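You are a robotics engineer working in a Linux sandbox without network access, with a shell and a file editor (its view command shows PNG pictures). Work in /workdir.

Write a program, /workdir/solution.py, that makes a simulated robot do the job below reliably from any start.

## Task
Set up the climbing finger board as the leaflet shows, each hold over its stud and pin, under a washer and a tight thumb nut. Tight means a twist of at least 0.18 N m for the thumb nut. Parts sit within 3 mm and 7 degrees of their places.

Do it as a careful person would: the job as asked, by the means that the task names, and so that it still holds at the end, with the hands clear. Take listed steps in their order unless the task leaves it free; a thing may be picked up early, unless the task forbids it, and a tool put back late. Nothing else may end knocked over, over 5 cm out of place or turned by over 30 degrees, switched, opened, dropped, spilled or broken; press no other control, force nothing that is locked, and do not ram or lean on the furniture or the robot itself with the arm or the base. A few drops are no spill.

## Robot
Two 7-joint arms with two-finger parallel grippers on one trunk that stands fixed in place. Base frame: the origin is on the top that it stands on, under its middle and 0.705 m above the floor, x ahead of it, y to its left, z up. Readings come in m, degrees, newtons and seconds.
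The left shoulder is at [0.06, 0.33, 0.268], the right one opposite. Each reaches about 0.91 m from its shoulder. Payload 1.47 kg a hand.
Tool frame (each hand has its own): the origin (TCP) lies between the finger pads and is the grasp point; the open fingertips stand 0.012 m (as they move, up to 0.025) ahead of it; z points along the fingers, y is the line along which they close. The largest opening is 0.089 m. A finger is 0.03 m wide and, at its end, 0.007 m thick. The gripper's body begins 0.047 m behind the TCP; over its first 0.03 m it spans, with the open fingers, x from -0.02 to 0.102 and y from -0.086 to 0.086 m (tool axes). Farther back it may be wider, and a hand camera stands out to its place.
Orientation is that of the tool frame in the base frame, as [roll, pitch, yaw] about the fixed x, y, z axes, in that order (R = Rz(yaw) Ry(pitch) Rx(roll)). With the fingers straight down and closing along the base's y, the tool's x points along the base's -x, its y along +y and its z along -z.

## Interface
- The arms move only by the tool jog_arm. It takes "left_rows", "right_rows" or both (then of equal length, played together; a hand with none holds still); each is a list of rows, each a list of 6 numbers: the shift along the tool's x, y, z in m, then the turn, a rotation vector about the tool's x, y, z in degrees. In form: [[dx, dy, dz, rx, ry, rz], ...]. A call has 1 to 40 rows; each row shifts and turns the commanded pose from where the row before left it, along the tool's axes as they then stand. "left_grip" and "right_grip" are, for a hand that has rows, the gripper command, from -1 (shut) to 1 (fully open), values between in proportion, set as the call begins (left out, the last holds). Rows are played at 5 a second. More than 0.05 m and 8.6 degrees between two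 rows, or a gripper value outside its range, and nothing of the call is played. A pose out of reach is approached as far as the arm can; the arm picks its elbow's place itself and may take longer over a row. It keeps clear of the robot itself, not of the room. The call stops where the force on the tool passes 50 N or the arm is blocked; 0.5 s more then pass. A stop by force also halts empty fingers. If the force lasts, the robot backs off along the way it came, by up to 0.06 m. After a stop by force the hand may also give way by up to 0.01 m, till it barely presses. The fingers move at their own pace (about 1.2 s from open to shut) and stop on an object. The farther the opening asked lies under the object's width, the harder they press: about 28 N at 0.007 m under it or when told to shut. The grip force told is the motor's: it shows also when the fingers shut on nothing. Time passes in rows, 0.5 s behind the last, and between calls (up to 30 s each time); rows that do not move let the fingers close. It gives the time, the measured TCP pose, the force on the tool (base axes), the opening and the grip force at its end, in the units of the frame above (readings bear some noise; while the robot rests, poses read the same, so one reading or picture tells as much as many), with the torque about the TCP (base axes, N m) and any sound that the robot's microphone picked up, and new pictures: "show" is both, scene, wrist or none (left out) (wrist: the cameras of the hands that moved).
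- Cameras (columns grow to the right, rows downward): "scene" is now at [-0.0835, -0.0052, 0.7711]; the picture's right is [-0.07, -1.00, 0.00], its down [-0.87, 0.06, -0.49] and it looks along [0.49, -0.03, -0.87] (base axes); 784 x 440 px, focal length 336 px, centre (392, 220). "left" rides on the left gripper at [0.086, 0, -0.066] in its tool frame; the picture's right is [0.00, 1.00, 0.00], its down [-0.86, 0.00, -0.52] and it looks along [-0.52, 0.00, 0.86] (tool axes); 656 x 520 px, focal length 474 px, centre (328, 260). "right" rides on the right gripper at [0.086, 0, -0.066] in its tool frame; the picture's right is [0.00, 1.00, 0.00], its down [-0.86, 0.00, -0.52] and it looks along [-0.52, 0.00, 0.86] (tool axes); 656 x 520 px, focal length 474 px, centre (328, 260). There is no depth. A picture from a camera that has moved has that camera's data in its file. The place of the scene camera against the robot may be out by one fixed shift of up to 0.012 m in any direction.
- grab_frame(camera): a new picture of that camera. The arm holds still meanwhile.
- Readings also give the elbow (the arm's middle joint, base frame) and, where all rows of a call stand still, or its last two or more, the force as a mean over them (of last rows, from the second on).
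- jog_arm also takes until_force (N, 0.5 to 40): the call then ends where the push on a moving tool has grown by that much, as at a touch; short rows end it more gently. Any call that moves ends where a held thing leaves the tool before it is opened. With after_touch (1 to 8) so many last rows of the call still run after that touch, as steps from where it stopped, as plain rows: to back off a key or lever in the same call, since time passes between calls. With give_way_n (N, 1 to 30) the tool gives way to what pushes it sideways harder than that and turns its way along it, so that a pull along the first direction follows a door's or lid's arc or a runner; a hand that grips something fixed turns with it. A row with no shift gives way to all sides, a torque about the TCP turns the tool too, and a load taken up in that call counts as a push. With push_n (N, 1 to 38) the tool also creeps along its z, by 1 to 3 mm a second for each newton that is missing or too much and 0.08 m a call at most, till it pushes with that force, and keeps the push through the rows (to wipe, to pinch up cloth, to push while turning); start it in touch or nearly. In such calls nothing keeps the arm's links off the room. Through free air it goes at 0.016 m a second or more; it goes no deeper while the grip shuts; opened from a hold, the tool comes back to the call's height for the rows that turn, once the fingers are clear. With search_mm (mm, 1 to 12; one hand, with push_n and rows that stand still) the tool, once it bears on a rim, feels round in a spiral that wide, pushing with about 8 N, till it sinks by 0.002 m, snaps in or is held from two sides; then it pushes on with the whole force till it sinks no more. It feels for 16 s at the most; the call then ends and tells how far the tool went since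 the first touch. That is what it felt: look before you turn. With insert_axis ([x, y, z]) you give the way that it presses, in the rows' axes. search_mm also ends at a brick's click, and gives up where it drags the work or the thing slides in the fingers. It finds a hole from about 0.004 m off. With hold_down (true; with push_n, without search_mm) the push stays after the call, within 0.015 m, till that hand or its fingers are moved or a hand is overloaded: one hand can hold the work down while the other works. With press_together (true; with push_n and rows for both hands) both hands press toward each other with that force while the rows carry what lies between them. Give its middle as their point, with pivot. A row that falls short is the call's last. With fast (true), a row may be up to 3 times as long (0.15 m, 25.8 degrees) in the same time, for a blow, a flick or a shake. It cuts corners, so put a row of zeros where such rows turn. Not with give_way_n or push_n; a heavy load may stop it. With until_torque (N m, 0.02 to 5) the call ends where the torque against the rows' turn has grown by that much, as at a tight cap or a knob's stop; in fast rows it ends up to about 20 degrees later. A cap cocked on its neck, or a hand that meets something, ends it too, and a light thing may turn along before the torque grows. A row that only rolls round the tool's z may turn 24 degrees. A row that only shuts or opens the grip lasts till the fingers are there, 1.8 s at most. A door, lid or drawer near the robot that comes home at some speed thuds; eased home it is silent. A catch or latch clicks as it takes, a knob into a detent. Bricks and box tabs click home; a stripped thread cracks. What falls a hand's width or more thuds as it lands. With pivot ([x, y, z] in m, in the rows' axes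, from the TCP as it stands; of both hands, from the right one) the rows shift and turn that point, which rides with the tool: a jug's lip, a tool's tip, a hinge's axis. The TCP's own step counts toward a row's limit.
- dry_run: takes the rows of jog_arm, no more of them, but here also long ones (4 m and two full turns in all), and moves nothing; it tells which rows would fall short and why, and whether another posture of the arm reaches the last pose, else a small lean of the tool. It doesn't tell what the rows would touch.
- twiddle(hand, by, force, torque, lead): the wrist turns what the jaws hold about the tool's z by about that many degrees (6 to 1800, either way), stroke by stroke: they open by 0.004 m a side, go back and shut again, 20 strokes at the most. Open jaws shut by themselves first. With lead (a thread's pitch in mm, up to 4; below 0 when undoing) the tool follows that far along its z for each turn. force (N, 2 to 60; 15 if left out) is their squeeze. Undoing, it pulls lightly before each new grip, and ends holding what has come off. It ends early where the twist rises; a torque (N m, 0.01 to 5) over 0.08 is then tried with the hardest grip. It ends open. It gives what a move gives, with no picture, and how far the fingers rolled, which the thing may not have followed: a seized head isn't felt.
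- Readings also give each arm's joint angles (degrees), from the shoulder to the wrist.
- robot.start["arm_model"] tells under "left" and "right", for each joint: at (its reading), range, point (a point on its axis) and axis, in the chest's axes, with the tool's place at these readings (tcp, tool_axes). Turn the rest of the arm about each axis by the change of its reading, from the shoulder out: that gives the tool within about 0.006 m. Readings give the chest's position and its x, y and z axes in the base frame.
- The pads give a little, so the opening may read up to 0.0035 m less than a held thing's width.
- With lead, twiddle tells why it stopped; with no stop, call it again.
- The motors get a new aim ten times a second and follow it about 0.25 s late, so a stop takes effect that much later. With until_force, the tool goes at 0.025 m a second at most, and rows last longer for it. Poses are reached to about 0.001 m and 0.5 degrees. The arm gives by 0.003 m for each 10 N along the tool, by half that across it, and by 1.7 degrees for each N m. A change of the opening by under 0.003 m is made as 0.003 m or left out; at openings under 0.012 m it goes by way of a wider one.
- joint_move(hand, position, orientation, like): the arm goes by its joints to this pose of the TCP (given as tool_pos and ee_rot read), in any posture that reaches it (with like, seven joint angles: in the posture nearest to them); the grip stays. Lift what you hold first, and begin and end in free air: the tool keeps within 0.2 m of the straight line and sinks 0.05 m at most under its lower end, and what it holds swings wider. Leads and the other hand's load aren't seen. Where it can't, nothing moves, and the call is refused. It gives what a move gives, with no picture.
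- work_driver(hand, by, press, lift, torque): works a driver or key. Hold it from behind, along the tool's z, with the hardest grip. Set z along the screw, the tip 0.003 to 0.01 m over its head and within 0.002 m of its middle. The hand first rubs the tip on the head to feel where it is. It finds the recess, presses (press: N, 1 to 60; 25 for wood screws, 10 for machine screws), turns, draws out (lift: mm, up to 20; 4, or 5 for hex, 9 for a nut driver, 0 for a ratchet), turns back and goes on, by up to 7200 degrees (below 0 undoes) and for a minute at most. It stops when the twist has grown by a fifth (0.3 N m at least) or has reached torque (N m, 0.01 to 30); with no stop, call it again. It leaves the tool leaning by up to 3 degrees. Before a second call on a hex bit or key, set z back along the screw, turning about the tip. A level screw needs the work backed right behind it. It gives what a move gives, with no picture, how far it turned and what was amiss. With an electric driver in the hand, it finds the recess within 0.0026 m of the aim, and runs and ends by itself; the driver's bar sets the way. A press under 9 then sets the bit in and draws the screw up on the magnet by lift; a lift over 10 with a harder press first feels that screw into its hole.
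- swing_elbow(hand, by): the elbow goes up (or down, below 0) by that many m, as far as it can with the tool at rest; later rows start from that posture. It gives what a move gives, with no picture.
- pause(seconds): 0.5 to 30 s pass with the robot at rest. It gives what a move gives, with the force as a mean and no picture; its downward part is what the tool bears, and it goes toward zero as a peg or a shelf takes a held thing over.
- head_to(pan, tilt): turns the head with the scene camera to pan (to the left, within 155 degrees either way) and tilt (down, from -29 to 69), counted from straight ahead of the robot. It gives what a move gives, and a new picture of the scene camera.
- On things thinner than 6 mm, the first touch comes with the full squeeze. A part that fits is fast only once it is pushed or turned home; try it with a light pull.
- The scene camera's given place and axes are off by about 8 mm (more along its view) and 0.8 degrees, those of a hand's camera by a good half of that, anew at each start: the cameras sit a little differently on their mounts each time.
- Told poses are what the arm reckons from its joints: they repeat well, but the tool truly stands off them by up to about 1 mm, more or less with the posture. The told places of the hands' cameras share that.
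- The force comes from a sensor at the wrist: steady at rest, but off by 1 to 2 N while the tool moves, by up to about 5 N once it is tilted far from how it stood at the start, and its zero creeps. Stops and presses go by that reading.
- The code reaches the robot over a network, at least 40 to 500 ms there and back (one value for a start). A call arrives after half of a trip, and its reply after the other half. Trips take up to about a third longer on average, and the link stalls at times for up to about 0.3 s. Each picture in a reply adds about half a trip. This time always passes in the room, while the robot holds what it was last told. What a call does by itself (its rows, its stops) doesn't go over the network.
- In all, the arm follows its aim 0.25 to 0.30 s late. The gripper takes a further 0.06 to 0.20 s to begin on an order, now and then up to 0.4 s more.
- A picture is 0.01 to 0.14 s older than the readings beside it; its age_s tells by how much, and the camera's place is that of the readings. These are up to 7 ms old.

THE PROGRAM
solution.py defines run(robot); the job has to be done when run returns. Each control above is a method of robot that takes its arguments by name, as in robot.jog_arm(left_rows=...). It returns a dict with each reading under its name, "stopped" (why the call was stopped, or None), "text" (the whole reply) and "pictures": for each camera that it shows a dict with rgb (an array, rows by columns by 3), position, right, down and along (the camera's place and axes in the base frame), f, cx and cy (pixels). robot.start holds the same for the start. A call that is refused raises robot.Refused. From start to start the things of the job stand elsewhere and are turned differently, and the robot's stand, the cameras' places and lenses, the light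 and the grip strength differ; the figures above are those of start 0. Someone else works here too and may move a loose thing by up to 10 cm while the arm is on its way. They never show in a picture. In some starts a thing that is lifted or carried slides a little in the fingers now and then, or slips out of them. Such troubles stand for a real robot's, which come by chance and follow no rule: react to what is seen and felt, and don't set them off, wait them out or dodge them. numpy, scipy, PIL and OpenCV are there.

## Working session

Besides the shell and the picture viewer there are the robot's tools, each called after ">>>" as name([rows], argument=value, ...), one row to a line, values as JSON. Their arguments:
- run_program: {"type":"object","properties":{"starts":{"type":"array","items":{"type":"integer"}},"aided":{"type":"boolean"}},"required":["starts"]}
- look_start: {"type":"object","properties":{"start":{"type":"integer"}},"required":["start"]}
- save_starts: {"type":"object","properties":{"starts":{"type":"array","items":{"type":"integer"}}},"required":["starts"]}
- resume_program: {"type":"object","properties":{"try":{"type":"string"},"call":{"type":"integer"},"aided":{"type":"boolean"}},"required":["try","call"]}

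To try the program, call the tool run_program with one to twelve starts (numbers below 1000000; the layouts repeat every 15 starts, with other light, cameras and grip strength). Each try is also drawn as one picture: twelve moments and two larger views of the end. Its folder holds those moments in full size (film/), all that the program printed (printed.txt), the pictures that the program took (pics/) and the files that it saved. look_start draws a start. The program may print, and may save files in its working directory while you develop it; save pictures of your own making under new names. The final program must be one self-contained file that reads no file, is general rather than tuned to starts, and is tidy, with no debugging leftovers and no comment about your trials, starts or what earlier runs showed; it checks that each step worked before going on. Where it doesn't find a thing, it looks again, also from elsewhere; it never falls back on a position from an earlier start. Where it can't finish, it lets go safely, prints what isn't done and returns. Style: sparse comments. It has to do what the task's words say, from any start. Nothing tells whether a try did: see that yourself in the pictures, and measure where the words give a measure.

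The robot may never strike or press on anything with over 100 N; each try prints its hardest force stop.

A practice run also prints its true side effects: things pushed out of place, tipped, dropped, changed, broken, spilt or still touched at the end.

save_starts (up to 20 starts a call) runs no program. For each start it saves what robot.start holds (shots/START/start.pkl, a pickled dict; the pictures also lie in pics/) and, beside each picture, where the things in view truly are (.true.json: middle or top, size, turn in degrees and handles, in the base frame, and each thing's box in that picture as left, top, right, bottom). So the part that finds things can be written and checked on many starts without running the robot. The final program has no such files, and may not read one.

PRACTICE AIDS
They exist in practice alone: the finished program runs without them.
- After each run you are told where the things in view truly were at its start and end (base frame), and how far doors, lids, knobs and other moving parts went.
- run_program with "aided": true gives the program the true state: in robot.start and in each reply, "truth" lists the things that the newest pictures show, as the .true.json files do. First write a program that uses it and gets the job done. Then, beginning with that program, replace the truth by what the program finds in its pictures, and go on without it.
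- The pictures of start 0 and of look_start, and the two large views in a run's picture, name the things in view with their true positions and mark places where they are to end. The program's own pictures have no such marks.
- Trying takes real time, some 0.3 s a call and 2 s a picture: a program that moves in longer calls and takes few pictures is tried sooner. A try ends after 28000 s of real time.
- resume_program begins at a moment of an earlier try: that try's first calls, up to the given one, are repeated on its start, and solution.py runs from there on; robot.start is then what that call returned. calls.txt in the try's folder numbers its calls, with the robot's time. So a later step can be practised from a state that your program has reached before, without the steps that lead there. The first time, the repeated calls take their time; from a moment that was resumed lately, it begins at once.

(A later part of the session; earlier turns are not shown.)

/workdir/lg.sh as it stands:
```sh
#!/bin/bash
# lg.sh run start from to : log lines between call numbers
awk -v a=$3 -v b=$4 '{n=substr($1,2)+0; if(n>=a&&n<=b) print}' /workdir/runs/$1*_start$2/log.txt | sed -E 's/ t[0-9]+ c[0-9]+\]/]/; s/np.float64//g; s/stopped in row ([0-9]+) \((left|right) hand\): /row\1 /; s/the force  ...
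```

>>> run_program(starts=[25,26,27,28,29,30,32,34,35,37])

```text
start 25: the program ran to its end; ended at 1640 s after 608 calls; force stops 0; side effects: none; picture: runs/018_start25/film.png
truly, at the start (base frame, m): red climbing hold middle [0.231, -0.04, 0.02], turned -55.0 degrees; thick washer middle [0.694, 0.14, 0.018], turned 45.0 degrees; blue climbing hold middle [0.035, -0.171, 0.017], turned 149.0 degrees; thick washer middle [0.735, 0.182, 0.018], turned 45.0 degrees; yellow climbing hold middle [0.166, -0.187, 0.02], turned 45.0 degrees; thick washer middle [0.776, 0.223, 0.018], turned 45.0 degrees; green climbing hold middle [0.373, -0.2, 0.02], turned -152.0 degrees; thick washer middle [0.817, 0.264, 0.018], turned 45.0 degrees; dark finger rung middle [0.27, -0.249, 0.019], turned -30.0 degrees; pale finger rung middle [0.182, -0.278, 0.016], turned -128.0 degrees; climbing peg middle [0.634, 0.387, 0.044], turned -85.0 degrees; climbing peg middle [0.573, 0.389, 0.044], turned 41.0 degrees; climbing peg middle [0.766, 0.355, 0.044], turned 144.0 degrees; thumb nut middle [0.637, 0.471, 0.017], turned 25.0 degrees; thumb nut middle [0.612, 0.257, 0.017], turned 153.0 degrees; thumb nut middle [0.502, 0.304, 0.017], turned 69.0 degrees
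truly, at the end (base frame, m): red climbing hold middle [0.294, 0.058, 0.037], turned 46.0 degrees; blue climbing hold middle [0.448, 0.21, 0.037], turned 135.0 degrees; thick washer middle [0.454, 0.216, 0.05], turned 57.0 degrees; yellow climbing hold middle [0.383, -0.018, 0.037], turned -44.0 degrees; thick washer middle [0.378, -0.023, 0.05], turned 29.0 degrees; green climbing hold middle [0.531, 0.139, 0.037], turned -134.0 degrees; thick washer middle [0.528, 0.142, 0.05], turned 57.0 degrees; dark finger rung middle [0.359, 0.152, 0.036], turned 46.0 degrees; pale finger rung middle [0.395, 0.115, 0.033], turned 46.0 degrees; climbing peg middle [0.443, 0.013, 0.041], turned -84.0 degrees; climbing peg middle [0.438, 0.073, 0.041], turned 40.0 degrees; climbing peg middle [0.499, 0.07, 0.041], turned 151.0 degrees; thumb nut middle [0.378, -0.024, 0.06], turned 30.0 degrees; thumb nut middle [0.453, 0.216, 0.06], turned 151.0 degrees; thumb nut middle [0.3, 0.052, 0.06], turned 61.0 degrees; thumb nut middle [0.528, 0.142, 0.06], turned -3.0 degrees
truly, parts that move: coffee mill drawer slides from 0 (shut) to 75 (open) mm: 0 at the start, 0 to 0 on the way, 0 at the end

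start 26: the program ran to its end; ended at 1859 s after 742 calls; force stops 0; side effects: none; picture: runs/018_start26/film.png
truly, at the start (base frame, m): red climbing hold middle [0.235, -0.106, 0.02], turned 103.0 degrees; thick washer middle [0.683, 0.148, 0.018], turned 45.0 degrees; blue climbing hold middle [0.268, -0.311, 0.02], turned 97.0 degrees; thick washer middle [0.724, 0.19, 0.018], turned 45.0 degrees; thick washer middle [0.765, 0.231, 0.018], turned 45.0 degrees; thick washer middle [0.806, 0.272, 0.018], turned 45.0 degrees; dark finger rung middle [0.126, -0.045, 0.019], turned 146.0 degrees; climbing peg middle [0.578, 0.455, 0.044], turned -28.0 degrees; climbing peg middle [0.632, 0.365, 0.044], turned -104.0 degrees; climbing peg middle [0.505, 0.281, 0.044], turned 4.0 degrees; thumb nut middle [0.682, 0.302, 0.017], turned 93.0 degrees; thumb nut middle [0.631, 0.156, 0.017], turned 128.0 degrees; thumb nut middle [0.711, 0.364, 0.017], turned -18.0 degrees; thumb nut middle [0.824, 0.196, 0.008], turned 94.0 degrees; finger board leaflet middle [0.239, 0.27, 0.133], turned 45.0 degrees; finger board middle [0.416, 0.093, 0.033], turned 45.0 degrees
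truly, at the end (base frame, m): red climbing hold middle [0.295, 0.056, 0.037], turned 45.0 degrees; blue climbing hold middle [0.451, 0.207, 0.037], turned 135.0 degrees; thick washer middle [0.456, 0.211, 0.05], turned 49.0 degrees; yellow climbing hold middle [0.382, -0.021, 0.037], turned -45.0 degrees; green climbing hold middle [0.534, 0.133, 0.037], turned -135.0 degrees; thick washer middle [0.53, 0.138, 0.05], turned 48.0 degrees; dark finger rung middle [0.36, 0.149, 0.036], turned -135.0 degrees; pale finger rung middle [0.397, 0.112, 0.033], turned -135.0 degrees; climbing peg middle [0.443, 0.008, 0.041], turned -16.0 degrees; climbing peg middle [0.5, 0.066, 0.041], turned -86.0 degrees; climbing peg middle [0.44, 0.069, 0.041], turned 7.0 degrees; thumb nut middle [0.456, 0.212, 0.06], turned 87.0 degrees; thumb nut middle [0.301, 0.05, 0.06], turned 119.0 degrees; thumb nut middle [0.53, 0.137, 0.06], turned 136.0 degrees; coffee dripper middle [0.616, 0.767, 0.159], turned -55.0 degrees; finger board leaflet middle [0.246, 0.266, 0.133], turned 45.0 degrees
truly, parts that move: coffee mill drawer slides from 0 (shut) to 75 (open) mm: 0 at the start, 0 to 0 on the way, 0 at the end; coffee mill crank turns from 0 (shut) to 360 (open) degrees: 0 at the start, 0 to 0 on the way, 0 at the end

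start 27: the program ran to its end; ended at 1682 s after 682 calls; force stops 0; side effects: none; picture: runs/018_start27/film.png
truly, at the start (base frame, m): red climbing hold middle [0.253, -0.106, 0.02], turned 53.0 degrees; blue climbing hold middle [0.427, -0.171, 0.017], turned -122.0 degrees; thick washer middle [0.724, 0.19, 0.018], turned 45.0 degrees; thick washer middle [0.765, 0.231, 0.018], turned 45.0 degrees; green climbing hold middle [0.336, -0.237, 0.02], turned -74.0 degrees; pale finger rung middle [0.223, -0.327, 0.016], turned 126.0 degrees; climbing peg middle [0.605, 0.483, 0.044], turned -110.0 degrees; climbing peg middle [0.636, 0.358, 0.044], turned -107.0 degrees; climbing peg middle [0.759, 0.308, 0.044], turned -107.0 degrees; thumb nut middle [0.61, 0.247, 0.017], turned 115.0 degrees; thumb nut middle [0.677, 0.284, 0.017], turned -152.0 degrees; thumb nut middle [0.518, 0.267, 0.017], turned 42.0 degrees; coffee dripper middle [0.616, 0.767, 0.159], turned -55.0 degrees
truly, at the end (base frame, m): red climbing hold middle [0.293, 0.058, 0.037], turned 44.0 degrees; blue climbing hold middle [0.451, 0.207, 0.037], turned 135.0 degrees; thick washer middle [0.455, 0.212, 0.05], turned 50.0 degrees; yellow climbing hold middle [0.381, -0.02, 0.037], turned -45.0 degrees; thick washer middle [0.375, -0.025, 0.05], turned 49.0 degrees; green climbing hold middle [0.532, 0.133, 0.037], turned -136.0 degrees; thick washer middle [0.529, 0.137, 0.05], turned 145.0 degrees; dark finger rung middle [0.359, 0.15, 0.036], turned -135.0 degrees; pale finger rung middle [0.396, 0.113, 0.033], turned 44.0 degrees; climbing peg middle [0.438, 0.07, 0.041], turned -118.0 degrees; climbing peg middle [0.442, 0.009, 0.041], turned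 -114.0 degrees; climbing peg middle [0.498, 0.066, 0.041], turned -120.0 degrees; thumb nut middle [0.455, 0.212, 0.06], turned 118.0 degrees; thumb nut middle [0.375, -0.026, 0.06], turned -176.0 degrees; thumb nut middle [0.529, 0.137, 0.06], turned -34.0 degrees; thumb nut middle [0.299, 0.051, 0.06], turned 26.0 degrees
truly, parts that move: coffee mill drawer slides from 0 (shut) to 75 (open) mm: 0 at the start, 0 to 0 on the way, 0 at the end; coffee mill crank turns from 0 (shut) to 360 (open) degrees: 0 at the start, 0 to 0 on the way, 0 at the end

start 28: the program ran to its end; ended at 2072 s after 821 calls; force stops 1, the hardest at 54 N; side effects: none; picture: runs/018_start28/film.png
truly, at the start (base frame, m): red climbing hold middle [0.253, -0.106, 0.02], turned 53.0 degrees; thick washer middle [0.683, 0.148, 0.018], turned 45.0 degrees; blue climbing hold middle [0.3, -0.251, 0.02], turned -27.0 degrees; thick washer middle [0.724, 0.19, 0.018], turned 45.0 degrees; yellow climbing hold middle [0.166, -0.187, 0.02], turned 45.0 degrees; thick washer middle [0.765, 0.231, 0.018], turned 45.0 degrees; green climbing hold middle [0.405, -0.187, 0.02], turned 6.0 degrees; thick washer middle [0.806, 0.272, 0.018], turned 45.0 degrees; dark finger rung middle [0.175, -0.069, 0.019], turned 45.0 degrees; pale finger rung middle [0.092, -0.071, 0.016], turned 45.0 degrees; climbing peg middle [0.728, 0.11, 0.035], turned -104.0 degrees; climbing peg middle [0.615, 0.219, 0.044], turned 123.0 degrees; climbing peg middle [0.805, 0.38, 0.012], turned -44.0 degrees; thumb nut middle [0.505, 0.402, 0.01], turned -80.0 degrees; thumb nut middle [0.573, 0.257, 0.017], turned -89.0 degrees; thumb nut middle [0.703, 0.253, 0.017], turned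 130.0 degrees
truly, at the end (base frame, m): red climbing hold middle [0.293, 0.058, 0.037], turned 45.0 degrees; blue climbing hold middle [0.449, 0.209, 0.037], turned 135.0 degrees; thick washer middle [0.453, 0.214, 0.05], turned 49.0 degrees; yellow climbing hold middle [0.381, -0.019, 0.037], turned -45.0 degrees; green climbing hold middle [0.532, 0.136, 0.037], turned -134.0 degrees; thick washer middle [0.528, 0.14, 0.05], turned 62.0 degrees; dark finger rung middle [0.358, 0.15, 0.036], turned 45.0 degrees; pale finger rung middle [0.395, 0.114, 0.033], turned -135.0 degrees; climbing peg middle [0.442, 0.01, 0.041], turned -96.0 degrees; climbing peg middle [0.438, 0.071, 0.041], turned 124.0 degrees; climbing peg middle [0.498, 0.068, 0.041], turned 33.0 degrees; thumb nut middle [0.299, 0.051, 0.06], turned -123.0 degrees; thumb nut middle [0.376, -0.025, 0.06], turned -93.0 degrees; thumb nut middle [0.528, 0.14, 0.06], turned 117.0 degrees; thumb nut middle [0.454, 0.214, 0.06], turned 148.0 degrees; coffee dripper middle [0.616, 0.767, 0.159], turned -55.0 degrees

start 29: the program ran to its end; ended at 1868 s after 704 calls; force stops 0; side effects: none; picture: runs/018_start29/film.png
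truly, at the start (base frame, m): red climbing hold middle [0.25, -0.065, 0.02], turned -23.0 degrees; thick washer middle [0.683, 0.148, 0.018], turned 45.0 degrees; blue climbing hold middle [0.274, -0.301, 0.02], turned 24.0 degrees; thick washer middle [0.724, 0.19, 0.018], turned 45.0 degrees; yellow climbing hold middle [0.166, -0.187, 0.02], turned 45.0 degrees; thick washer middle [0.765, 0.231, 0.018], turned 45.0 degrees; green climbing hold middle [0.356, -0.201, 0.02], turned -131.0 degrees; thick washer middle [0.806, 0.272, 0.018], turned 45.0 degrees; dark finger rung middle [0.077, -0.156, 0.019], turned -124.0 degrees; pale finger rung middle [0.092, -0.071, 0.016], turned 45.0 degrees; climbing peg middle [0.79, 0.16, 0.035], turned 56.0 degrees; climbing peg middle [0.795, 0.322, 0.044], turned 114.0 degrees; climbing peg middle [0.532, 0.252, 0.044], turned -47.0 degrees; thumb nut middle [0.728, 0.375, 0.017], turned -148.0 degrees; thumb nut middle [0.492, 0.314, 0.017], turned -26.0 degrees; thumb nut middle [0.538, 0.344, 0.017], turned 59.0 degrees
truly, at the end (base frame, m): red climbing hold middle [0.293, 0.057, 0.037], turned 44.0 degrees; blue climbing hold middle [0.451, 0.206, 0.037], turned 134.0 degrees; thick washer middle [0.375, -0.026, 0.05], turned 34.0 degrees; yellow climbing hold middle [0.38, -0.021, 0.037], turned -46.0 degrees; thick washer middle [0.456, 0.211, 0.05], turned 54.0 degrees; green climbing hold middle [0.532, 0.132, 0.037], turned -136.0 degrees; thick washer middle [0.529, 0.136, 0.05], turned 41.0 degrees; dark finger rung middle [0.359, 0.149, 0.036], turned 45.0 degrees; pale finger rung middle [0.395, 0.112, 0.033], turned -136.0 degrees; climbing peg middle [0.499, 0.064, 0.041], turned 51.0 degrees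; climbing peg middle [0.441, 0.008, 0.041], turned 122.0 degrees; climbing peg middle [0.437, 0.069, 0.041], turned -42.0 degrees; thumb nut middle [0.529, 0.136, 0.06], turned -150.0 degrees; thumb nut middle [0.299, 0.05, 0.06], turned -36.0 degrees; thumb nut middle [0.455, 0.211, 0.06], turned 57.0 degrees; thumb nut middle [0.374, -0.027, 0.06], turned -127.0 degrees

start 30: the program ran to its end; ended at 447 s after 240 calls; force stops 0; side effects: none; picture: runs/018_start30/film.png
truly, at the start (base frame, m): red climbing hold middle [0.221, -0.08, 0.02], turned 178.0 degrees; thick washer middle [0.683, 0.148, 0.018], turned 45.0 degrees; blue climbing hold middle [0.184, -0.289, 0.02], turned 22.0 degrees; thick washer middle [0.724, 0.19, 0.018], turned 45.0 degrees; yellow climbing hold middle [0.138, -0.207, 0.02], turned 46.0 degrees; thick washer middle [0.765, 0.231, 0.018], turned 45.0 degrees; green climbing hold middle [0.275, -0.221, 0.02], turned -40.0 degrees; thick washer middle [0.806, 0.272, 0.018], turned 45.0 degrees; dark finger rung middle [0.096, -0.132, 0.019], turned 45.0 degrees; pale finger rung middle [0.062, -0.091, 0.016], turned 46.0 degrees; climbing peg middle [0.562, 0.38, 0.044], turned -5.0 degrees; climbing peg middle [0.44, 0.291, 0.013], turned -49.0 degrees; climbing peg middle [0.588, 0.21, 0.044], turned 156.0 degrees; thumb nut middle [0.626, 0.443, 0.017], turned -30.0 degrees; thumb nut middle [0.581, 0.479, 0.01], turned -57.0 degrees; thumb nut middle [0.859, 0.284, 0.011], turned -118.0 degrees
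truly, at the end (base frame, m): red climbing hold middle [0.295, 0.056, 0.037], turned 45.0 degrees; thick washer middle [0.683, 0.148, 0.018], turned 45.0 degrees; blue climbing hold middle [0.184, -0.289, 0.02], turned 22.0 degrees; thick washer middle [0.724, 0.19, 0.018], turned 45.0 degrees; yellow climbing hold middle [0.223, -0.108, 0.02], turned -44.0 degrees; thick washer middle [0.765, 0.231, 0.018], turned 45.0 degrees; green climbing hold middle [0.296, -0.191, 0.02], turned -40.0 degrees; thick washer middle [0.806, 0.272, 0.018], turned 45.0 degrees; dark finger rung middle [0.36, 0.149, 0.036], turned 45.0 degrees; pale finger rung middle [0.398, 0.112, 0.033], turned 45.0 degrees; climbing peg middle [0.562, 0.38, 0.044], turned -5.0 degrees; climbing peg middle [0.44, 0.291, 0.013], turned -49.0 degrees; climbing peg middle [0.588, 0.21, 0.044], turned 156.0 degrees; thumb nut middle [0.626, 0.443, 0.017], turned -30.0 degrees; thumb nut middle [0.581, 0.479, 0.01], turned -57.0 degrees; thumb nut middle [0.859, 0.284, 0.011], turned -118.0 degrees
Stopped: no grasp reaches the blue hold. Not done: blue hold, yellow hold, green hold, washer, washer, washer, washer, thumb nut, thumb nut, thumb nut, thumb nut, peg, peg, peg.

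start 32: the program ran to its end; ended at 1768 s after 746 calls; force stops 0; side effects: none; picture: runs/018_start32/film.png
truly, at the start (base frame, m): red climbing hold middle [0.255, -0.083, 0.02], turned 33.0 degrees; thick washer middle [0.683, 0.148, 0.018], turned 45.0 degrees; blue climbing hold middle [0.232, -0.325, 0.02], turned 156.0 degrees; thick washer middle [0.724, 0.19, 0.018], turned 45.0 degrees; yellow climbing hold middle [0.166, -0.187, 0.02], turned 45.0 degrees; thick washer middle [0.765, 0.231, 0.018], turned 45.0 degrees; green climbing hold middle [0.389, -0.209, 0.02], turned -116.0 degrees; thick washer middle [0.806, 0.272, 0.018], turned 45.0 degrees; dark finger rung middle [0.175, -0.069, 0.019], turned 45.0 degrees; pale finger rung middle [0.072, -0.16, 0.016], turned 34.0 degrees; climbing peg middle [0.703, 0.383, 0.044], turned -1.0 degrees; climbing peg middle [0.527, 0.351, 0.044], turned 106.0 degrees; climbing peg middle [0.617, 0.303, 0.044], turned -17.0 degrees; thumb nut middle [0.829, 0.221, 0.013], turned -112.0 degrees; thumb nut middle [0.777, 0.161, 0.01], turned 95.0 degrees; thumb nut middle [0.552, 0.245, 0.017], turned -142.0 degrees
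truly, at the end (base frame, m): red climbing hold middle [0.294, 0.057, 0.037], turned 45.0 degrees; thick washer middle [0.3, 0.051, 0.05], turned 40.0 degrees; blue climbing hold middle [0.451, 0.208, 0.037], turned 135.0 degrees; yellow climbing hold middle [0.382, -0.02, 0.037], turned -45.0 degrees; thick washer middle [0.377, -0.027, 0.05], turned 45.0 degrees; green climbing hold middle [0.533, 0.134, 0.037], turned -136.0 degrees; dark finger rung middle [0.36, 0.149, 0.036], turned 45.0 degrees; pale finger rung middle [0.397, 0.112, 0.033], turned -135.0 degrees; climbing peg middle [0.5, 0.066, 0.041], turned -3.0 degrees; climbing peg middle [0.44, 0.069, 0.041], turned 100.0 degrees; climbing peg middle [0.444, 0.009, 0.041], turned -8.0 degrees; thumb nut middle [0.53, 0.137, 0.06], turned -39.0 degrees; thumb nut middle [0.377, -0.026, 0.06], turned 114.0 degrees; thumb nut middle [0.301, 0.051, 0.06], turned -156.0 degrees; thumb nut middle [0.456, 0.212, 0.06], turned -28.0 degrees; coffee dripper middle [0.616, 0.767, 0.159], turned -55.0 degrees

start 34: the program ran to its end; ended at 767 s after 447 calls; force stops 0; side effects: none; picture: runs/018_start34/film.png
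truly, at the start (base frame, m): red climbing hold middle [0.253, -0.106, 0.02], turned 53.0 degrees; thick washer middle [0.683, 0.148, 0.018], turned 45.0 degrees; blue climbing hold middle [0.239, -0.344, 0.02], turned 77.0 degrees; thick washer middle [0.724, 0.19, 0.018], turned 45.0 degrees; yellow climbing hold middle [0.166, -0.187, 0.02], turned 45.0 degrees; thick washer middle [0.765, 0.231, 0.018], turned 45.0 degrees; green climbing hold middle [0.319, -0.218, 0.02], turned -162.0 degrees; thick washer middle [0.806, 0.272, 0.018], turned 45.0 degrees; dark finger rung middle [0.175, -0.069, 0.019], turned 45.0 degrees; pale finger rung middle [0.262, -0.272, 0.016], turned 135.0 degrees; climbing peg middle [0.61, 0.274, 0.044], turned 11.0 degrees; climbing peg middle [0.701, 0.284, 0.044], turned 174.0 degrees; climbing peg middle [0.493, 0.33, 0.044], turned 44.0 degrees; thumb nut middle [0.798, 0.168, 0.014], turned -137.0 degrees; thumb nut middle [0.756, 0.143, 0.01], turned 69.0 degrees; thumb nut middle [0.605, 0.457, 0.017], turned 140.0 degrees
truly, at the end (base frame, m): red climbing hold middle [0.295, 0.056, 0.037], turned 45.0 degrees; thick washer middle [0.301, 0.05, 0.05], turned 57.0 degrees; blue climbing hold middle [0.451, 0.206, 0.037], turned 135.0 degrees; thick washer middle [0.456, 0.211, 0.05], turned 57.0 degrees; yellow climbing hold middle [0.383, -0.021, 0.037], turned -45.0 degrees; green climbing hold middle [0.534, 0.133, 0.037], turned -135.0 degrees; thick washer middle [0.588, 0.164, 0.002], turned 169.0 degrees; dark finger rung middle [0.361, 0.149, 0.036], turned 45.0 degrees; pale finger rung middle [0.398, 0.112, 0.033], turned -135.0 degrees; climbing peg middle [0.61, 0.273, 0.044], turned 11.0 degrees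; climbing peg middle [0.701, 0.283, 0.044], turned 174.0 degrees; climbing peg middle [0.493, 0.33, 0.044], turned 44.0 degrees; thumb nut middle [0.798, 0.168, 0.014], turned -137.0 degrees; thumb nut middle [0.756, 0.143, 0.01], turned 69.0 degrees; thumb nut middle [0.605, 0.457, 0.017], turned 140.0 degrees; thumb nut middle [0.686, 0.213, 0.017], turned -48.0 degrees
Stopped: no grasp reaches the washer. Not done: washer, thumb nut, thumb nut, thumb nut, thumb nut, peg, peg, peg.

start 35: the program ran to its end; ended at 1642 s after 690 calls; force stops 0; side effects: none; picture: runs/018_start35/film.png
truly, at the start (base frame, m): red climbing hold middle [0.243, -0.082, 0.02], turned 136.0 degrees; yellow climbing hold middle [0.166, -0.187, 0.02], turned 45.0 degrees; dark finger rung middle [0.175, -0.069, 0.019], turned 45.0 degrees; pale finger rung middle [0.072, -0.116, 0.016], turned -126.0 degrees; climbing peg middle [0.71, 0.413, 0.044], turned -41.0 degrees; climbing peg middle [0.556, 0.357, 0.044], turned 27.0 degrees; climbing peg middle [0.635, 0.441, 0.044], turned 4.0 degrees; thumb nut middle [0.666, 0.331, 0.017], turned -85.0 degrees; thumb nut middle [0.632, 0.365, 0.017], turned 39.0 degrees; thumb nut middle [0.782, 0.361, 0.01], turned -132.0 degrees; thumb nut middle [0.878, 0.268, 0.008], turned -150.0 degrees; coffee dripper middle [0.616, 0.767, 0.159], turned -55.0 degrees; climbing hold board middle [0.211, -0.147, 0.005], turned 45.0 degrees; coffee carafe middle [0.618, 0.764, 0.058], turned -55.0 degrees
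truly, at the end (base frame, m): red climbing hold middle [0.29, 0.052, 0.037], turned 45.0 degrees; thick washer middle [0.526, 0.134, 0.05], turned 68.0 degrees; blue climbing hold middle [0.447, 0.203, 0.037], turned 135.0 degrees; yellow climbing hold middle [0.379, -0.025, 0.037], turned -44.0 degrees; green climbing hold middle [0.529, 0.13, 0.037], turned -135.0 degrees; dark finger rung middle [0.356, 0.145, 0.036], turned 45.0 degrees; pale finger rung middle [0.392, 0.108, 0.033], turned -135.0 degrees; climbing peg middle [0.714, 0.411, 0.044], turned -40.0 degrees; climbing peg middle [0.562, 0.352, 0.044], turned 28.0 degrees; climbing peg middle [0.639, 0.438, 0.044], turned 5.0 degrees; thumb nut middle [0.451, 0.208, 0.06], turned -93.0 degrees; thumb nut middle [0.297, 0.045, 0.06], turned 33.0 degrees; thumb nut middle [0.373, -0.031, 0.06], turned -152.0 degrees; thumb nut middle [0.884, 0.27, 0.008], turned -151.0 degrees; coffee dripper middle [0.616, 0.767, 0.159], turned -55.0 degrees; finger board leaflet middle [0.267, 0.256, 0.133], turned 49.0 degrees
truly, parts that move: coffee mill drawer slides from 0 (shut) to 75 (open) mm: 0 at the start, 0 to 0 on the way, 0 at the end
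Stopped: no grasp reaches the thumb nut. Not done: thumb nut, peg, peg, peg.

start 37: the program ran to its end; ended at 296 s after 173 calls; force stops 0; side effects: none; picture: runs/018_start37/film.png
truly, at the start (base frame, m): red climbing hold middle [0.279, -0.082, 0.02], turned 113.0 degrees; thick washer middle [0.683, 0.148, 0.018], turned 45.0 degrees; blue climbing hold middle [0.281, -0.265, 0.02], turned -63.0 degrees; thick washer middle [0.724, 0.19, 0.018], turned 45.0 degrees; yellow climbing hold middle [0.166, -0.187, 0.02], turned 45.0 degrees; thick washer middle [0.765, 0.231, 0.018], turned 45.0 degrees; green climbing hold middle [0.389, -0.211, 0.02], turned -170.0 degrees; thick washer middle [0.806, 0.272, 0.018], turned 45.0 degrees; dark finger rung middle [0.062, -0.186, 0.017], turned 66.0 degrees; pale finger rung middle [0.145, -0.069, 0.016], turned -125.0 degrees; climbing peg middle [0.574, 0.518, 0.012], turned 47.0 degrees; climbing peg middle [0.593, 0.398, 0.044], turned 30.0 degrees; climbing peg middle [0.589, 0.313, 0.044], turned 112.0 degrees; thumb nut middle [0.822, 0.214, 0.013], turned 68.0 degrees; thumb nut middle [0.488, 0.331, 0.017], turned 17.0 degrees; thumb nut middle [0.719, 0.419, 0.013], turned 62.0 degrees
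truly, at the end (base frame, m): red climbing hold middle [0.279, -0.082, 0.02], turned 113.0 degrees; blue climbing hold middle [0.281, -0.265, 0.02], turned -63.0 degrees; yellow climbing hold middle [0.166, -0.187, 0.02], turned 45.0 degrees; green climbing hold middle [0.389, -0.211, 0.02], turned -170.0 degrees; pale finger rung middle [0.145, -0.069, 0.016], turned -125.0 degrees; climbing peg middle [0.574, 0.518, 0.012], turned 47.0 degrees; climbing peg middle [0.593, 0.398, 0.044], turned 30.0 degrees; climbing peg middle [0.589, 0.313, 0.044], turned 112.0 degrees; thumb nut middle [0.822, 0.214, 0.013], turned 68.0 degrees; thumb nut middle [0.488, 0.331, 0.017], turned 17.0 degrees; thumb nut middle [0.719, 0.419, 0.013], turned 62.0 degrees; thumb nut middle [0.648, 0.118, 0.01], turned 146.0 degrees; coffee dripper middle [0.616, 0.767, 0.159], turned -55.0 degrees; finger board leaflet middle [0.239, 0.27, 0.133], turned 45.0 degrees; coffee pad middle [0.654, 0.654, 0.018], turned 135.0 degrees
truly, parts that move: coffee mill drawer slides from 0 (shut) to 75 (open) mm: 0 at the start, 0 to 0 on the way, 0 at the end
Stopped: a dark rung is nowhere to be seen. Not done: dark rung, pale rung, red hold, blue hold, yellow hold, green hold, washer, washer, washer, washer, thumb nut, thumb nut, thumb nut, thumb nut, peg, peg, peg.
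```

```bash
cd /workdir; for s in 25 26 27 28 29 30 32 34 35 37; do echo "== $s"; grep -E "TROUBLE|SLIP|RECOVER|leant|REFUSED" runs/018_start$s/log.txt | sed -E 's/ t[0-9]+ c[0-9]+\]/]/' | cut -c1-170; done
```

```text
== 25
[136 p43] REFUSED joint_move was refused: it found no way there; nothing moved
[137 p43] REFUSED joint_move was refused: it found no way there; nothing moved
[162 p48] REFUSED joint_move was refused: it found no way there; nothing moved
[163 p48] REFUSED joint_move was refused: it found no way there; nothing moved
== 26
[174 p50] REFUSED joint_move was refused: it found no way there; nothing moved
[175 p50] REFUSED joint_move was refused: it found no way there; nothing moved
[361 p76] REFUSED joint_move was refused: it found no way there; nothing moved
[513 p105] REFUSED joint_move was refused: it found no way there; nothing moved
[612 p117] TROUBLE the thumb nut does not go home
[629 p120]    left twiddle {'by': 600, 'lead': 1.25, 'torque': 0.27} | None | the left upper arm leant on something, up to 5 N fingers rolled: 600.0 strokes: 5 F [-0.3  0
== 27
[103 p34] REFUSED joint_move was refused: it found no way there; nothing moved
[105 p34] REFUSED joint_move was refused: it found no way there; nothing moved
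[172 p49] REFUSED joint_move was refused: it found no way there; nothing moved
[173 p49] REFUSED joint_move was refused: it found no way there; nothing moved
[341 p72] REFUSED joint_move was refused: it found no way there; nothing moved
[419 p82] TROUBLE the washer does not go home
[528 p107] REFUSED joint_move was refused: it found no way there; nothing moved
== 28
[176 p51] REFUSED joint_move was refused: it found no way there; nothing moved
[177 p51] REFUSED joint_move was refused: it found no way there; nothing moved
[345 p74] REFUSED joint_move was refused: it found no way there; nothing moved
[430 p85] TROUBLE the washer does not go home
[523 p104] TROUBLE the thumb nut is not where it was
[753 p146] TROUBLE the left arm fell short: stopped in row 34 (left hand): the force on the tool passed its limit at 54 N (the readings are from after the stop); the comm
[754 p146] REFUSED joint_move was refused: it found no way there; nothing moved
== 29
[77 p28] REFUSED joint_move was refused: it found no way there; nothing moved
[183 p50] REFUSED joint_move was refused: it found no way there; nothing moved
[184 p50] REFUSED joint_move was refused: it found no way there; nothing moved
[289 p67] TROUBLE the washer is not where it was
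[381 p78] REFUSED joint_move was refused: it found no way there; nothing moved
== 30
[91 p33] SLIP jog_arm stopped in row 4 (right hand): the held thing left the tool; the commanded pose is now the measured one 0.0137 p[36.8 -117.0 120.6] r[180.0 0.2 -134
[91 p33] TROUBLE the pale rung slipped out of the fingers
[108 p38] TROUBLE no free way for the right arm
[168 p52] REFUSED joint_move was refused: it found no way there; nothing moved
[169 p52] REFUSED joint_move was refused: it found no way there; nothing moved
[170 p52] REFUSED joint_move was refused: it found no way there; nothing moved
[170 p52] REFUSED joint_move was refused: it found no way there; nothing moved
[171 p52] REFUSED joint_move was refused: it found no way there; nothing moved
[171 p52] REFUSED joint_move was refused: it found no way there; nothing moved
[171 p52] TROUBLE no posture of the left arm reaches [ 0.19 -0.29  0.12]
[189 p57] REFUSED joint_move was refused: it found no way there; nothing moved
[190 p57] REFUSED joint_move was refused: it found no way there; nothing moved
== 32
[92 p33] REFUSED joint_move was refused: it found no way there; nothing moved
[92 p33] REFUSED joint_move was refused: it found no way there; nothing moved
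[141 p43] REFUSED joint_move was refused: it found no way there; nothing moved
[141 p43] REFUSED joint_move was refused: it found no way there; nothing moved
[169 p48] REFUSED joint_move was refused: it found no way there; nothing moved
[170 p48] REFUSED joint_move was refused: it found no way there; nothing moved
[350 p73] REFUSED joint_move was refused: it found no way there; nothing moved
[607 p111]    left twiddle {'by': 600, 'lead': 1.25, 'torque': 0.27} | None | the left upper arm leant on something, up to 7 N fingers rolled: 600.0 strokes: 5 F [ 0.8 -1
== 34
[140 p43] REFUSED joint_move was refused: it found no way there; nothing moved
[167 p48] REFUSED joint_move was refused: it found no way there; nothing moved
[168 p48] REFUSED joint_move was refused: it found no way there; nothing moved
[431 p83] TROUBLE the washer does not go home
== 35
[182 p55] REFUSED joint_move was refused: it found no way there; nothing moved
[184 p55] TROUBLE the right arm left its way: None
[197 p59]    left jog_arm {} | stopped in row 3 (left hand): the arm was blocked (forearm on something outside); the commanded pose | left joints allow a turn about the t
[197 p59] TROUBLE the left arm fell short: stopped in row 3 (left hand): the arm was blocked (forearm on something outside); the commanded pose is now the measured one
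[198 p59]    left jog_arm {} | None | left joints allow a turn about the tool's z of: [140.0, -260.0] the left forearm leant on something, up to 14 N hardest press of bas
[208 p63]    left joint_move {} | None | the left forearm leant on something, up to 38 N hardest press of base, trunk or arm so far: 43 N stops so far: 1 F [ 0.3  0.2 -0.
[210 p64]    left jog_arm {} | None | left joints allow a turn about the tool's z of: [160.0, -280.0] the left forearm leant on something, up to 41 N hardest press of bas
[251 p78] REFUSED joint_move was refused: it found no way there; nothing moved
[252 p78] REFUSED joint_move was refused: it found no way there; nothing moved
[395 p105] TROUBLE the washer is not where it was
[604 p143] REFUSED joint_move was refused: it found no way there; nothing moved
[643 p149]    left twiddle {'by': 600, 'lead': 1.25, 'torque': 0.27} | the arm was blocked; the commanded pose is now the measured one | the left upper arm leant on somet
[644 p149]    left jog_arm {} | None | left joints allow a turn about the tool's z of: [0.0, -360.0] the left forearm leant on something, up to 20 N hardest press of base
[646 p150]    left jog_arm {} | None | left joints allow a turn about the tool's z of: [0.0, -360.0] the left forearm leant on something, up to 21 N hardest press of base
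[648 p151]    left jog_arm {'left_grip': 1.0} | None | left joints allow a turn about the tool's z of: [0.0, -360.0] the left forearm leant on something, up to 16 N harde
[649 p151]    left joint_move {} | None | the left forearm leant on something, up to 7 N hardest press of base, trunk or arm so far: 43 N stops so far: 2 F [-0.7 -1.5  0.
[679 p160] TROUBLE the thumb nut is not where it was
== 37
[70 p28] TROUBLE the dark rung is not where it was
```

```bash
cd /workdir && grep -h "refused leg" runs/018_start{25,26,27,29,32,35}/log.txt | sed -E 's/ t[0-9]+ c[0-9]+\]/]/; s/ +/ /g' | cut -c1-220; ./lg.sh 018 30 80 240 230 | grep -v -E "^\S+ \S+ (left|aimed|lifted|closed|board|in hand)" 
```

```text
[136 p43] refused leg 2 [104.2 -23.9 -11.8 151.3 156.8 -41.3 -89.1] [ 93.6 18.88 -34.74 107.08 103.27 18.61 -50.63] p[388.3 262.6 275.9] r[-126.5 -32.7 7.0] gap 66.4
[137 p43] refused leg 1 [ 99.1 -2.2 -24.2 128.2 134.7 -11.4 -75. ] [ 93.6 18.88 -34.74 107.08 103.27 18.61 -50.63] p[388.3 262.6 275.9] r[-126.5 -32.7 7.0] gap 66.4
[162 p48] refused leg 2 [ 119.2 -37.6 -44. 153.6 150.5 -59.1 -127. ] [123.22 0.87 -68.64 139.38 97.29 3.21 -35.54] p[395.9 33.3 154.3] r[-142.2 -16.5 -11.4] gap 72.4
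[163 p48] refused leg 1 [121.8 -18.5 -56.9 146.3 123.9 -28.2 -81.6] [123.22 0.87 -68.64 139.38 97.29 3.21 -35.54] p[395.9 33.3 154.3] r[-142.2 -16.5 -11.4] gap 72.4
[174 p50] refused leg 2 [117. -30.4 -46.5 156.9 150.7 -49. 140.5] [ 81.15 -14.61 -27.24 148. 51.62 1.73 93.99] p[382.6 40.1 226.3] r[-158.5 40.1 -85.1] gap 74.0
[175 p50] refused leg 1 [ 96.1 -21.4 -34.1 152.2 102.5 -22.5 116.5] [ 81.15 -14.61 -27.24 148. 51.62 1.73 93.99] p[382.6 40.1 226.3] r[-158.5 40.1 -85.1] gap 74.0
[361 p76] refused leg 2 [ 146.1 -16.9 -112.8 99.4 3.6 46.6 -10.5] [125.81 20.92 -76.86 132.96 29.33 35.87 -1.5 ] p[375.6 -24.8 118.0] r[180.0 -10.0 -30.0] gap 36.0
[513 p105] refused leg 2 [125.1 -20. -90.6 97.1 -14.1 63.5 -2.9] [108. 19.79 -62.48 123.25 23.18 49.65 1.5 ] p[377.7 -26.6 121.6] r[-180.0 -0.1 -30.0] gap 36.0
[103 p34] refused leg 2 [ 59.9 -25.1 -29.8 127.3 126.3 -38.7 65.4] [ 69.77 -10.72 -33.88 115.04 87.22 -1.24 44.45] p[598.9 -61.1 471.3] r[-113.1 45.1 -70.0] gap 159.6
[105 p34] refused leg 2 [ 65.3 -10.3 -30. 115.1 87.8 -0.3 44.5] [ 77.63 4.29 -36.73 102.44 49.89 37.08 21.86] p[493.6 144.5 414.0] r[-127.8 -3.9 -12.7] gap 146.7
[172 p49] refused leg 2 [ 119. -37.6 -43.9 153.4 150.5 -59.2 -127.4] [123.21 1.1 -68.76 139.37 97.46 3.26 -35.7 ] p[396.8 32.3 153.8] r[-142.3 -16.6 -11.5] gap 71.0
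[173 p49] refused leg 1 [120.9 -18. -56.6 145.9 125.2 -27.8 -83.2] [123.21 1.1 -68.76 139.37 97.46 3.26 -35.7 ] p[396.8 32.3 153.8] r[-142.3 -16.6 -11.5] gap 71.0
[341 p72] refused leg 2 [ 145.2 -18.4 -110.7 99.8 -0.3 46.5 -6.5] [124.98 18.54 -75.54 133.44 25.49 34.79 1.5 ] p[373.4 -25.7 118.0] r[-180.0 -10.0 -30.0] gap 36.0
[528 p107] refused leg 2 [124.6 -18.3 -88.1 103.6 -14.3 61.7 -34.2] [108.22 19.1 -62.26 123.69 22.47 49.42 -27.75] p[374.5 -26.9 121.6] r[180.0 0.0 -60.0] gap 36.0
[77 p28] refused leg 2 [ 113. -1.7 -28.3 136.7 105.1 -30.9 -110.1] [ 64.64 1.27 7.07 125.93 55.02 5.05 -119.35] p[289.9 224.2 286.3] r[133.8 -22.0 147.5] gap 44.0
[183 p50] refused leg 2 [114.6 -35.7 -41.1 153.5 152.6 -57.8 -40.4] [121.69 1.12 -67.6 139.55 97.63 3.43 53.4 ] p[397.7 29.5 151.8] r[-159.1 35.5 -88.5] gap 75.7
[184 p50] refused leg 1 [117.3 -16.9 -53.5 146.5 125.6 -26.7 6.5] [121.69 1.12 -67.6 139.55 97.63 3.43 53.4 ] p[397.7 29.5 151.8] r[-159.1 35.5 -88.5] gap 75.7
[381 p78] refused leg 2 [ 144. -14.7 -107.7 91.9 0.3 61.9 119.9] [112.24 23.81 -67.36 123.14 28.64 50.8 117.75] p[376.9 -27.1 118.1] r[179.9 0.0 90.0] gap 36.0
[92 p33] refused leg 2 [ 101.3 -14.8 -17. 148.4 106.9 -22.9 -116.8] [ 40.09 5.09 20. 100.16 15.69 34.85 -134.28] p[367.8 237.8 406.2] r[139.1 12.6 179.3] gap 90.2
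[92 p33] refused leg 1 [ 101.3 -14.8 -17. 148.4 106.9 -22.9 -116.8] [ 71.33 -4.98 1.08 124.66 60.14 5.79 -124.35] p[281.6 224.1 359.0] r[125.9 -24.0 151.9] gap 51.7
[141 p43] refused leg 2 [ 58.1 -9.8 -23.1 132.7 101.3 -16.6 -53.5] [ 46.85 11.77 2.71 110.24 44.77 16.93 -78.46] p[490.4 172.7 292.2] r[157.2 -42.4 98.2] gap 77.9
[141 p43] refused leg 1 [ 58.1 -9.8 -23.1 132.7 101.3 -16.6 -53.5] [ 51.84 0.93 -9.5 122.03 71.15 0.25 -63.89] p[556.4 26.7 325.1] r[-169.1 -56.3 29.4] gap 86.6
[169 p48] refused leg 2 [116. -35.8 -42.7 152.9 152.4 -58.5 -40.1] [122.75 1.38 -68.63 139.41 97.72 3.22 53.78] p[398.9 29.4 152.8] r[-159.0 35.5 -88.9] gap 76.2
[170 p48] refused leg 1 [117.8 -16.5 -54.1 146.1 126.2 -26.9 6.4] [122.75 1.38 -68.63 139.41 97.72 3.22 53.78] p[398.9 29.4 152.8] r[-159.0 35.5 -88.9] gap 76.2
[350 p73] refused leg 2 [ 146.2 -16.7 -112.5 99. 1.7 46.4 -4.9] [121.05 17.85 -72.09 132.46 23.95 34.55 2.25] p[379.2 -27.8 118.0] r[-180.0 -10.1 -30.0] gap 36.0
[182 p55] refused leg 2 [ -50.1 16.2 -105.7 38.1 57.3 138.1 -118. ] [ -44.82 55.66 -150.8 43.83 13.43 111.72 -92.55] p[-5.0 -614.2 761.2] r[110.1 27.3 -101.7] gap 115.3
[251 p78] refused leg 2 [113.8 -35.5 -40.5 153.5 153.2 -57.4 -41.2] [121.62 1.31 -67.51 139.67 97.99 3.63 53.14] p[396.5 29.2 150.5] r[-159.2 35.4 -88.6] gap 75.2
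[252 p78] refused leg 1 [117.5 -16.9 -53.9 146.3 126.7 -26.6 4.9] [121.62 1.31 -67.51 139.67 97.99 3.63 53.14] p[396.5 29.2 150.5] r[-159.2 35.4 -88.6] gap 75.2
[604 p143] refused leg 2 [137.5 -17.7 -99.1 97.2 -34.2 52.6 -99.3] [123.17 23.84 -66.73 127.57 -12.11 42.29 -82.5 ] p[376.7 -26.4 123.4] r[-179.9 29.9 -150.0] gap 36.0
[85 p32] track pale rung p[61.7 -91.4 8.8] r[0.0 0.0 45.9] sc 0.95 h 1.00 seen 1.00 last 0.95 moved 0.4 turn 0.1
[87 p33] track pale rung p[61.9 -91.3 8.6] r[0.0 -0.0 45.9] sc 0.92 h 0.99 seen 0.93 last 0.88 moved 0.3 turn 0.0
[91 p33] SLIP jog_arm row4 the held thing left the tool
[91 p33] TROUBLE the pale rung slipped out of the fingers
[99 p36] look_around [ 0.06 -0.09 0.03] 3 [] 17
[99 p36] PLAN pale rung True right cost 4.3 p[38.6 -110.7 37.0] r[180.0 -0.0 -124.4] -> p[400.6 115.2 54.2] r[180.0 0.0 45.2] open 38
[102 p37] track pale rung p[41.7 -106.3 9.0] r[0.0 -0.0 -124.4] sc 0.98 h 1.00 seen 1.00 last 0.99 moved 0.4 turn 0.1
[104 p38] track pale rung p[41.9 -106.2 8.7] r[-0.0 -0.0 -124.4] sc 0.93 h 0.99 seen 1.00 last 0.92 moved 0.3 turn 0.0
[108 p38] TROUBLE no free way for the right arm
[113 p39] right jog_arm {'until_force': 3} | row13 TOUCH | ~ F [0. 0.2 0.1] z36.9
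[123 p42] look_around [ 0.12 -0.1 0.02] 3 [] 17
[123 p42] PLAN pale rung True right cost 2.6 p[123.1 -95.5 37.0] r[-180.0 0.0 55.5] -> p[397.1 111.7 54.2] r[180.0 0.0 45.2] open 38
[126 p43] track pale rung p[123.1 -95.3 8.9] r[-0.0 0.0 -124.6] sc 0.97 h 1.00 seen 1.00 last 0.97 moved 0.3 turn 0.1
[128 p44] track pale rung p[123.2 -95.3 8.9] r[-0.0 -0.0 -124.6] sc 0.93 h 1.00 seen 1.00 last 0.93 moved 0.1 turn 0.0
[138 p45] right jog_arm {'until_force': 6} | row7 TOUCH | ~ F [-0.1 0.1 -0.3] z64.0
[139 p45] right jog_arm {'until_force': 6} | row8 TOUCH | ~ F [ 0. 0. -0.5] z54.3
[144 p47] seen_at pale rung p[-0.6 -0.3 -1.4] r[0.5 0.7 0.1] sc 0.71 h 0.76 seen 1.00
[144 p47] STEP 2
[144 p47] PLAN red hold True right cost 1.3 p[220.5 -66.5 32.8] r[-180.0 0.0 87.9] -> p[304.1 46.6 49.9] r[-180.0 -0.1 -44.9] open 71
[147 p48] track red hold p[221.1 -70.0 8.7] r[0.0 0.0 -92.2] sc 0.95 h 1.00 seen 1.00 last 0.95 moved 1.2 turn 0.2
[149 p49] track red hold p[221.0 -70.3 8.9] r[0.0 0.0 -92.2] sc 0.94 h 1.00 seen 1.00 last 0.93 moved 0.4 turn 0.1
[165 p52] seen_at red hold p[0.1 -0.6 -0.5] r[-0.1 -0.3 0.0] sc 0.77 h 0.44 seen 1.00
[165 p52] STEP 3
[166 p52] PLAN blue hold True left cost 2.6 p[186.1 -292.1 34.2] r[-180.0 -0.0 111.5] -> p[453.5 209.7 51.2] r[-180.0 -0.0 -134.8] open 62
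[168 p52] REFUSED joint_move was refused: it found no way there; nothing moved
[168 p52] refused leg 2 [ 43.9 3.7 8.8 92.5 1.7 63. -121.3] [ 54.44 43.31 34.24 80.36 -25.41 64.08 -156. ] p[186.1 -292.1 118.0] r[-180.0 -0.0 111.5] gap 19.7
[169 p52] REFUSED joint_move was refused: it found no way there; nothing moved
[169 p52] refused leg 1 [ 48.6 23.5 22.1 86.8 -12.2 63.2 -138.5] [ 54.44 43.31 34.24 80.36 -25.41 64.08 -156. ] p[186.1 -292.1 118.0] r[-180.0 -0.0 111.5] gap 19.7
[170 p52] REFUSED joint_move was refused: it found no way there; nothing moved
[170 p52] refused leg 0 [ 50.9 33.6 29.1 83.5 -19.5 64. -146.7] [ 54.44 43.31 34.24 80.36 -25.41 64.08 -156. ] p[186.1 -292.1 118.0] r[-180.0 -0.0 111.5] gap 19.7
[170 p52] REFUSED joint_move was refused: it found no way there; nothing moved
[170 p52] refused leg 2 [ 50.9 33.6 29.1 83.5 -19.5 64. -146.7] [ 64.04 39.88 20.02 80.97 -14.44 61.67 -161.89] p[186.1 -292.1 118.0] r[-180.0 -0.0 111.5] gap 19.7
[171 p52] REFUSED joint_move was refused: it found no way there; nothing moved
[171 p52] refused leg 1 [ 57.1 36.9 25.1 82. -17.5 63.1 -154. ] [ 64.04 39.88 20.02 80.97 -14.44 61.67 -161.89] p[186.1 -292.1 118.0] r[-180.0 -0.0 111.5] gap 19.7
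[171 p52] REFUSED joint_move was refused: it found no way there; nothing moved
[171 p52] refused leg 0 [ 57.1 36.9 25.1 82. -17.5 63.1 -154. ] [ 60.76 38.31 22.29 81.6 -15.71 62.25 -158.09] p[203.4 -287.4 133.7] r[180.0 0.9 116.1] gap 21.1
[171 p52] TROUBLE no posture of the left arm reaches [ 0.19 -0.29 0.12]
[179 p55] look_around [ 0.18 -0.29 0.02] 3 [] 17
[180 p55] PLAN yellow hold False right cost 4.7 p[138.4 -206.3 31.7] r[-180.0 0.0 16.0] -> p[223.8 -109.2 32.2] r[-180.0 0.0 -74.0] open 76
[183 p56] track yellow hold p[143.1 -212.6 9.6] r[-0.0 -0.0 136.0] sc 1.00 h 1.00 seen 1.00 last 1.00 moved 0.5 turn 0.0
[185 p57] track yellow hold p[143.1 -212.6 9.3] r[-0.0 -0.0 135.9] sc 0.98 h 0.99 seen 1.00 last 0.97 moved 0.3 turn 0.1
[189 p57] REFUSED joint_move was refused: it found no way there; nothing moved
[189 p57] refused leg 2 [ 108.3 -32.6 -34. 161.8 156.3 -48.9 -100.7] [ 47.78 -49.64 15.59 160.28 107.6 13.92 -9.85] p[269.3 10.6 348.4] r[-109.4 0.2 -22.0] gap 101.5
[190 p57] REFUSED joint_move was refused: it found no way there; nothing moved
[190 p57] refused leg 1 [ 79.1 -41.3 -10.3 161. 131.3 -18. -54.9] [ 47.78 -49.64 15.59 160.28 107.6 13.92 -9.85] p[269.3 10.6 348.4] r[-109.4 0.2 -22.0] gap 101.5
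[197 p58] right jog_arm {'until_force': 3} | row13 TOUCH | ~ F [ 0. 0.1 -0.1] z32.4
[207 p61] look_around [ 0.22 -0.11 0.02] 3 [] 17
[208 p61] PLAN green hold False right cost 2.1 p[273.4 -223.0 34.7] r[-180.0 -0.0 -129.5] -> p[293.5 -194.3 35.2] r[180.0 0.0 -129.5] open 58
[210 p62] track green hold p[272.0 -224.7 9.5] r[0.0 0.0 50.4] sc 0.88 h 0.97 seen 1.00 last 0.88 moved 0.5 turn 0.1
[212 p63] track green hold p[272.0 -224.7 9.3] r[0.0 0.0 50.5] sc 0.87 h 0.98 seen 1.00 last 0.86 moved 0.2 turn 0.1
[221 p64] right jog_arm {'until_force': 3} | row12 TOUCH | ~ F [0. 0.4 0.1] z36.9
[231 p67] look_around [ 0.3 -0.19 0.02] 3 [] 17
```

```bash
cd /workdir && echo "== 35"; ./lg.sh 018 35 160 215 260 | grep -v -E "^\S+ \S+ (left [0-9-]|aimed|lifted|closed|in hand)"; grep -E "STEP 0|look_around" runs/018_start35/log.txt | head; echo "== 37";  ./lg.sh 018 37 55 110 200
```

```text
== 35
[161 p49] look_around [ 0.17 -0.11 0. ] 3 [] 16
[170 p52] board p[414.9 94.4 0.7] r[-0.0 -0.0 45.4] sc 0.85 seen 0.44
[170 p52] look_around [0.28 0. 0. ] 3 [] 16
[177 p55] look_around [ 0.31 -0.25 0. ] 3 [] 16
[182 p55] REFUSED joint_move was refused: it found no way there; nothing moved
[182 p55] refused leg 2 [ -50.1 16.2 -105.7 38.1 57.3 138.1 -118. ] [ -44.82 55.66 -150.8 43.83 13.43 111.72 -92.55] p[-5.0 -614.2 761.2] r[110.1 27.3 -101.7] gap 115.3
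[184 p55] TROUBLE the right arm left its way: None
[193 p58] look_around [ 0.17 -0.11 0. ] 3 [] 16
[197 p59] left jog_arm {} | row3 the arm was blocked (forearm on something outside)| the left forearm leant on something, up to 45 N hardest press of base, trunk or arm so far: 43 N stops so far: 1 ~ F [0.3 0.1 0. ] z178.9
[197 p59] TROUBLE the left arm fell short: row3 the arm was blocked (forearm on something outside)
[198 p59] left jog_arm {} | None | the left forearm leant on something, up to 14 N hardest press of base, trunk or arm so far: 43 N stops so far: 1 F [-0.3 -0.1 0.1] z366.7
[204 p62] look_around [ 0.17 -0.11 0. ] 3 [] 16
[208 p63] left joint_move {} | None | the left forearm leant on something, up to 38 N hardest press of base, trunk or arm so far: 43 N stops so far: 1 F [ 0.3 0.2 -0.2] z173.4
[210 p64] left jog_arm {} | None | the left forearm leant on something, up to 41 N hardest press of base, trunk or arm so far: 43 N stops so far: 1 F [ 0.4 0. -0.2] z204.1
[211 p65] board p[414.4 93.4 0.3] r[-0.0 0.0 45.3] sc 0.83 seen 0.63
[211 p65] look_around [0.28 0. 0. ] 3 [] 16
[60 p26 t116 c48] STEP 0
[161 p49 t305 c58] look_around [ 0.17 -0.11  0.  ] 3 [] 16
[170 p52 t323 c60] look_around [0.28 0.   0.  ] 3 [] 16
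[177 p55 t335 c61] look_around [ 0.31 -0.25  0.  ] 3 [] 16
[193 p58 t369 c64] look_around [ 0.17 -0.11  0.  ] 3 [] 16
[204 p62 t390 c66] look_around [ 0.17 -0.11  0.  ] 3 [] 16
[211 p65 t402 c67] look_around [0.28 0.   0.  ] 3 [] 16
[218 p68 t414 c68] look_around [ 0.31 -0.25  0.  ] 3 [] 16
[223 p70 t422 c70] look_around [ 0.06 -0.23  0.  ] 2 [] 16
[229 p73 t428 c70] look_around [ 0.42 -0.14  0.  ] 3 [] 16
== 37
[61 p26] STEP 0
[62 p26] PLAN dark rung True right cost 4.4 p[69.1 -168.1 39.0] r[178.2 1.1 65.2] -> p[345.1 133.0 54.3] r[-180.0 10.0 -134.9] open 38
[68 p27] track dark rung p[63.1 -185.2 7.0] r[-3.0 -8.8 65.7] sc 0.83 h 0.84 seen 1.00 last 0.83 moved 0.8 turn 1.1
[70 p28] track dark rung p[63.0 -185.4 6.7] r[-3.0 -8.6 65.7] sc 0.37 h 0.37 seen 1.00 last 0.01 moved 0.4 turn 0.2
[70 p28] TROUBLE the dark rung is not where it was
[84 p31] look_around [ 0.06 -0.19 0.02] 3 [('dark rung', array([ 61.99, -186.35, 16.91]))] 17
[90 p34] look_around [ 0.06 -0.19 0.02] 3 [('dark rung', array([ 61.99, -186.35, 16.91]))] 17
[96 p37] look_around [ 0.06 -0.19 0. ] 3 [('dark rung', array([ 61.99, -186.35, 16.91]))] 17
[102 p40] look_around [ 0.17 -0.11 -0. ] 3 [('dark rung', array([ 61.99, -186.35, 16.91]))] 17
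[106 p42] look_around [ 0.06 -0.22 -0. ] 2 [('dark rung', array([ 61.99, -186.35, 16.91]))] 17
```

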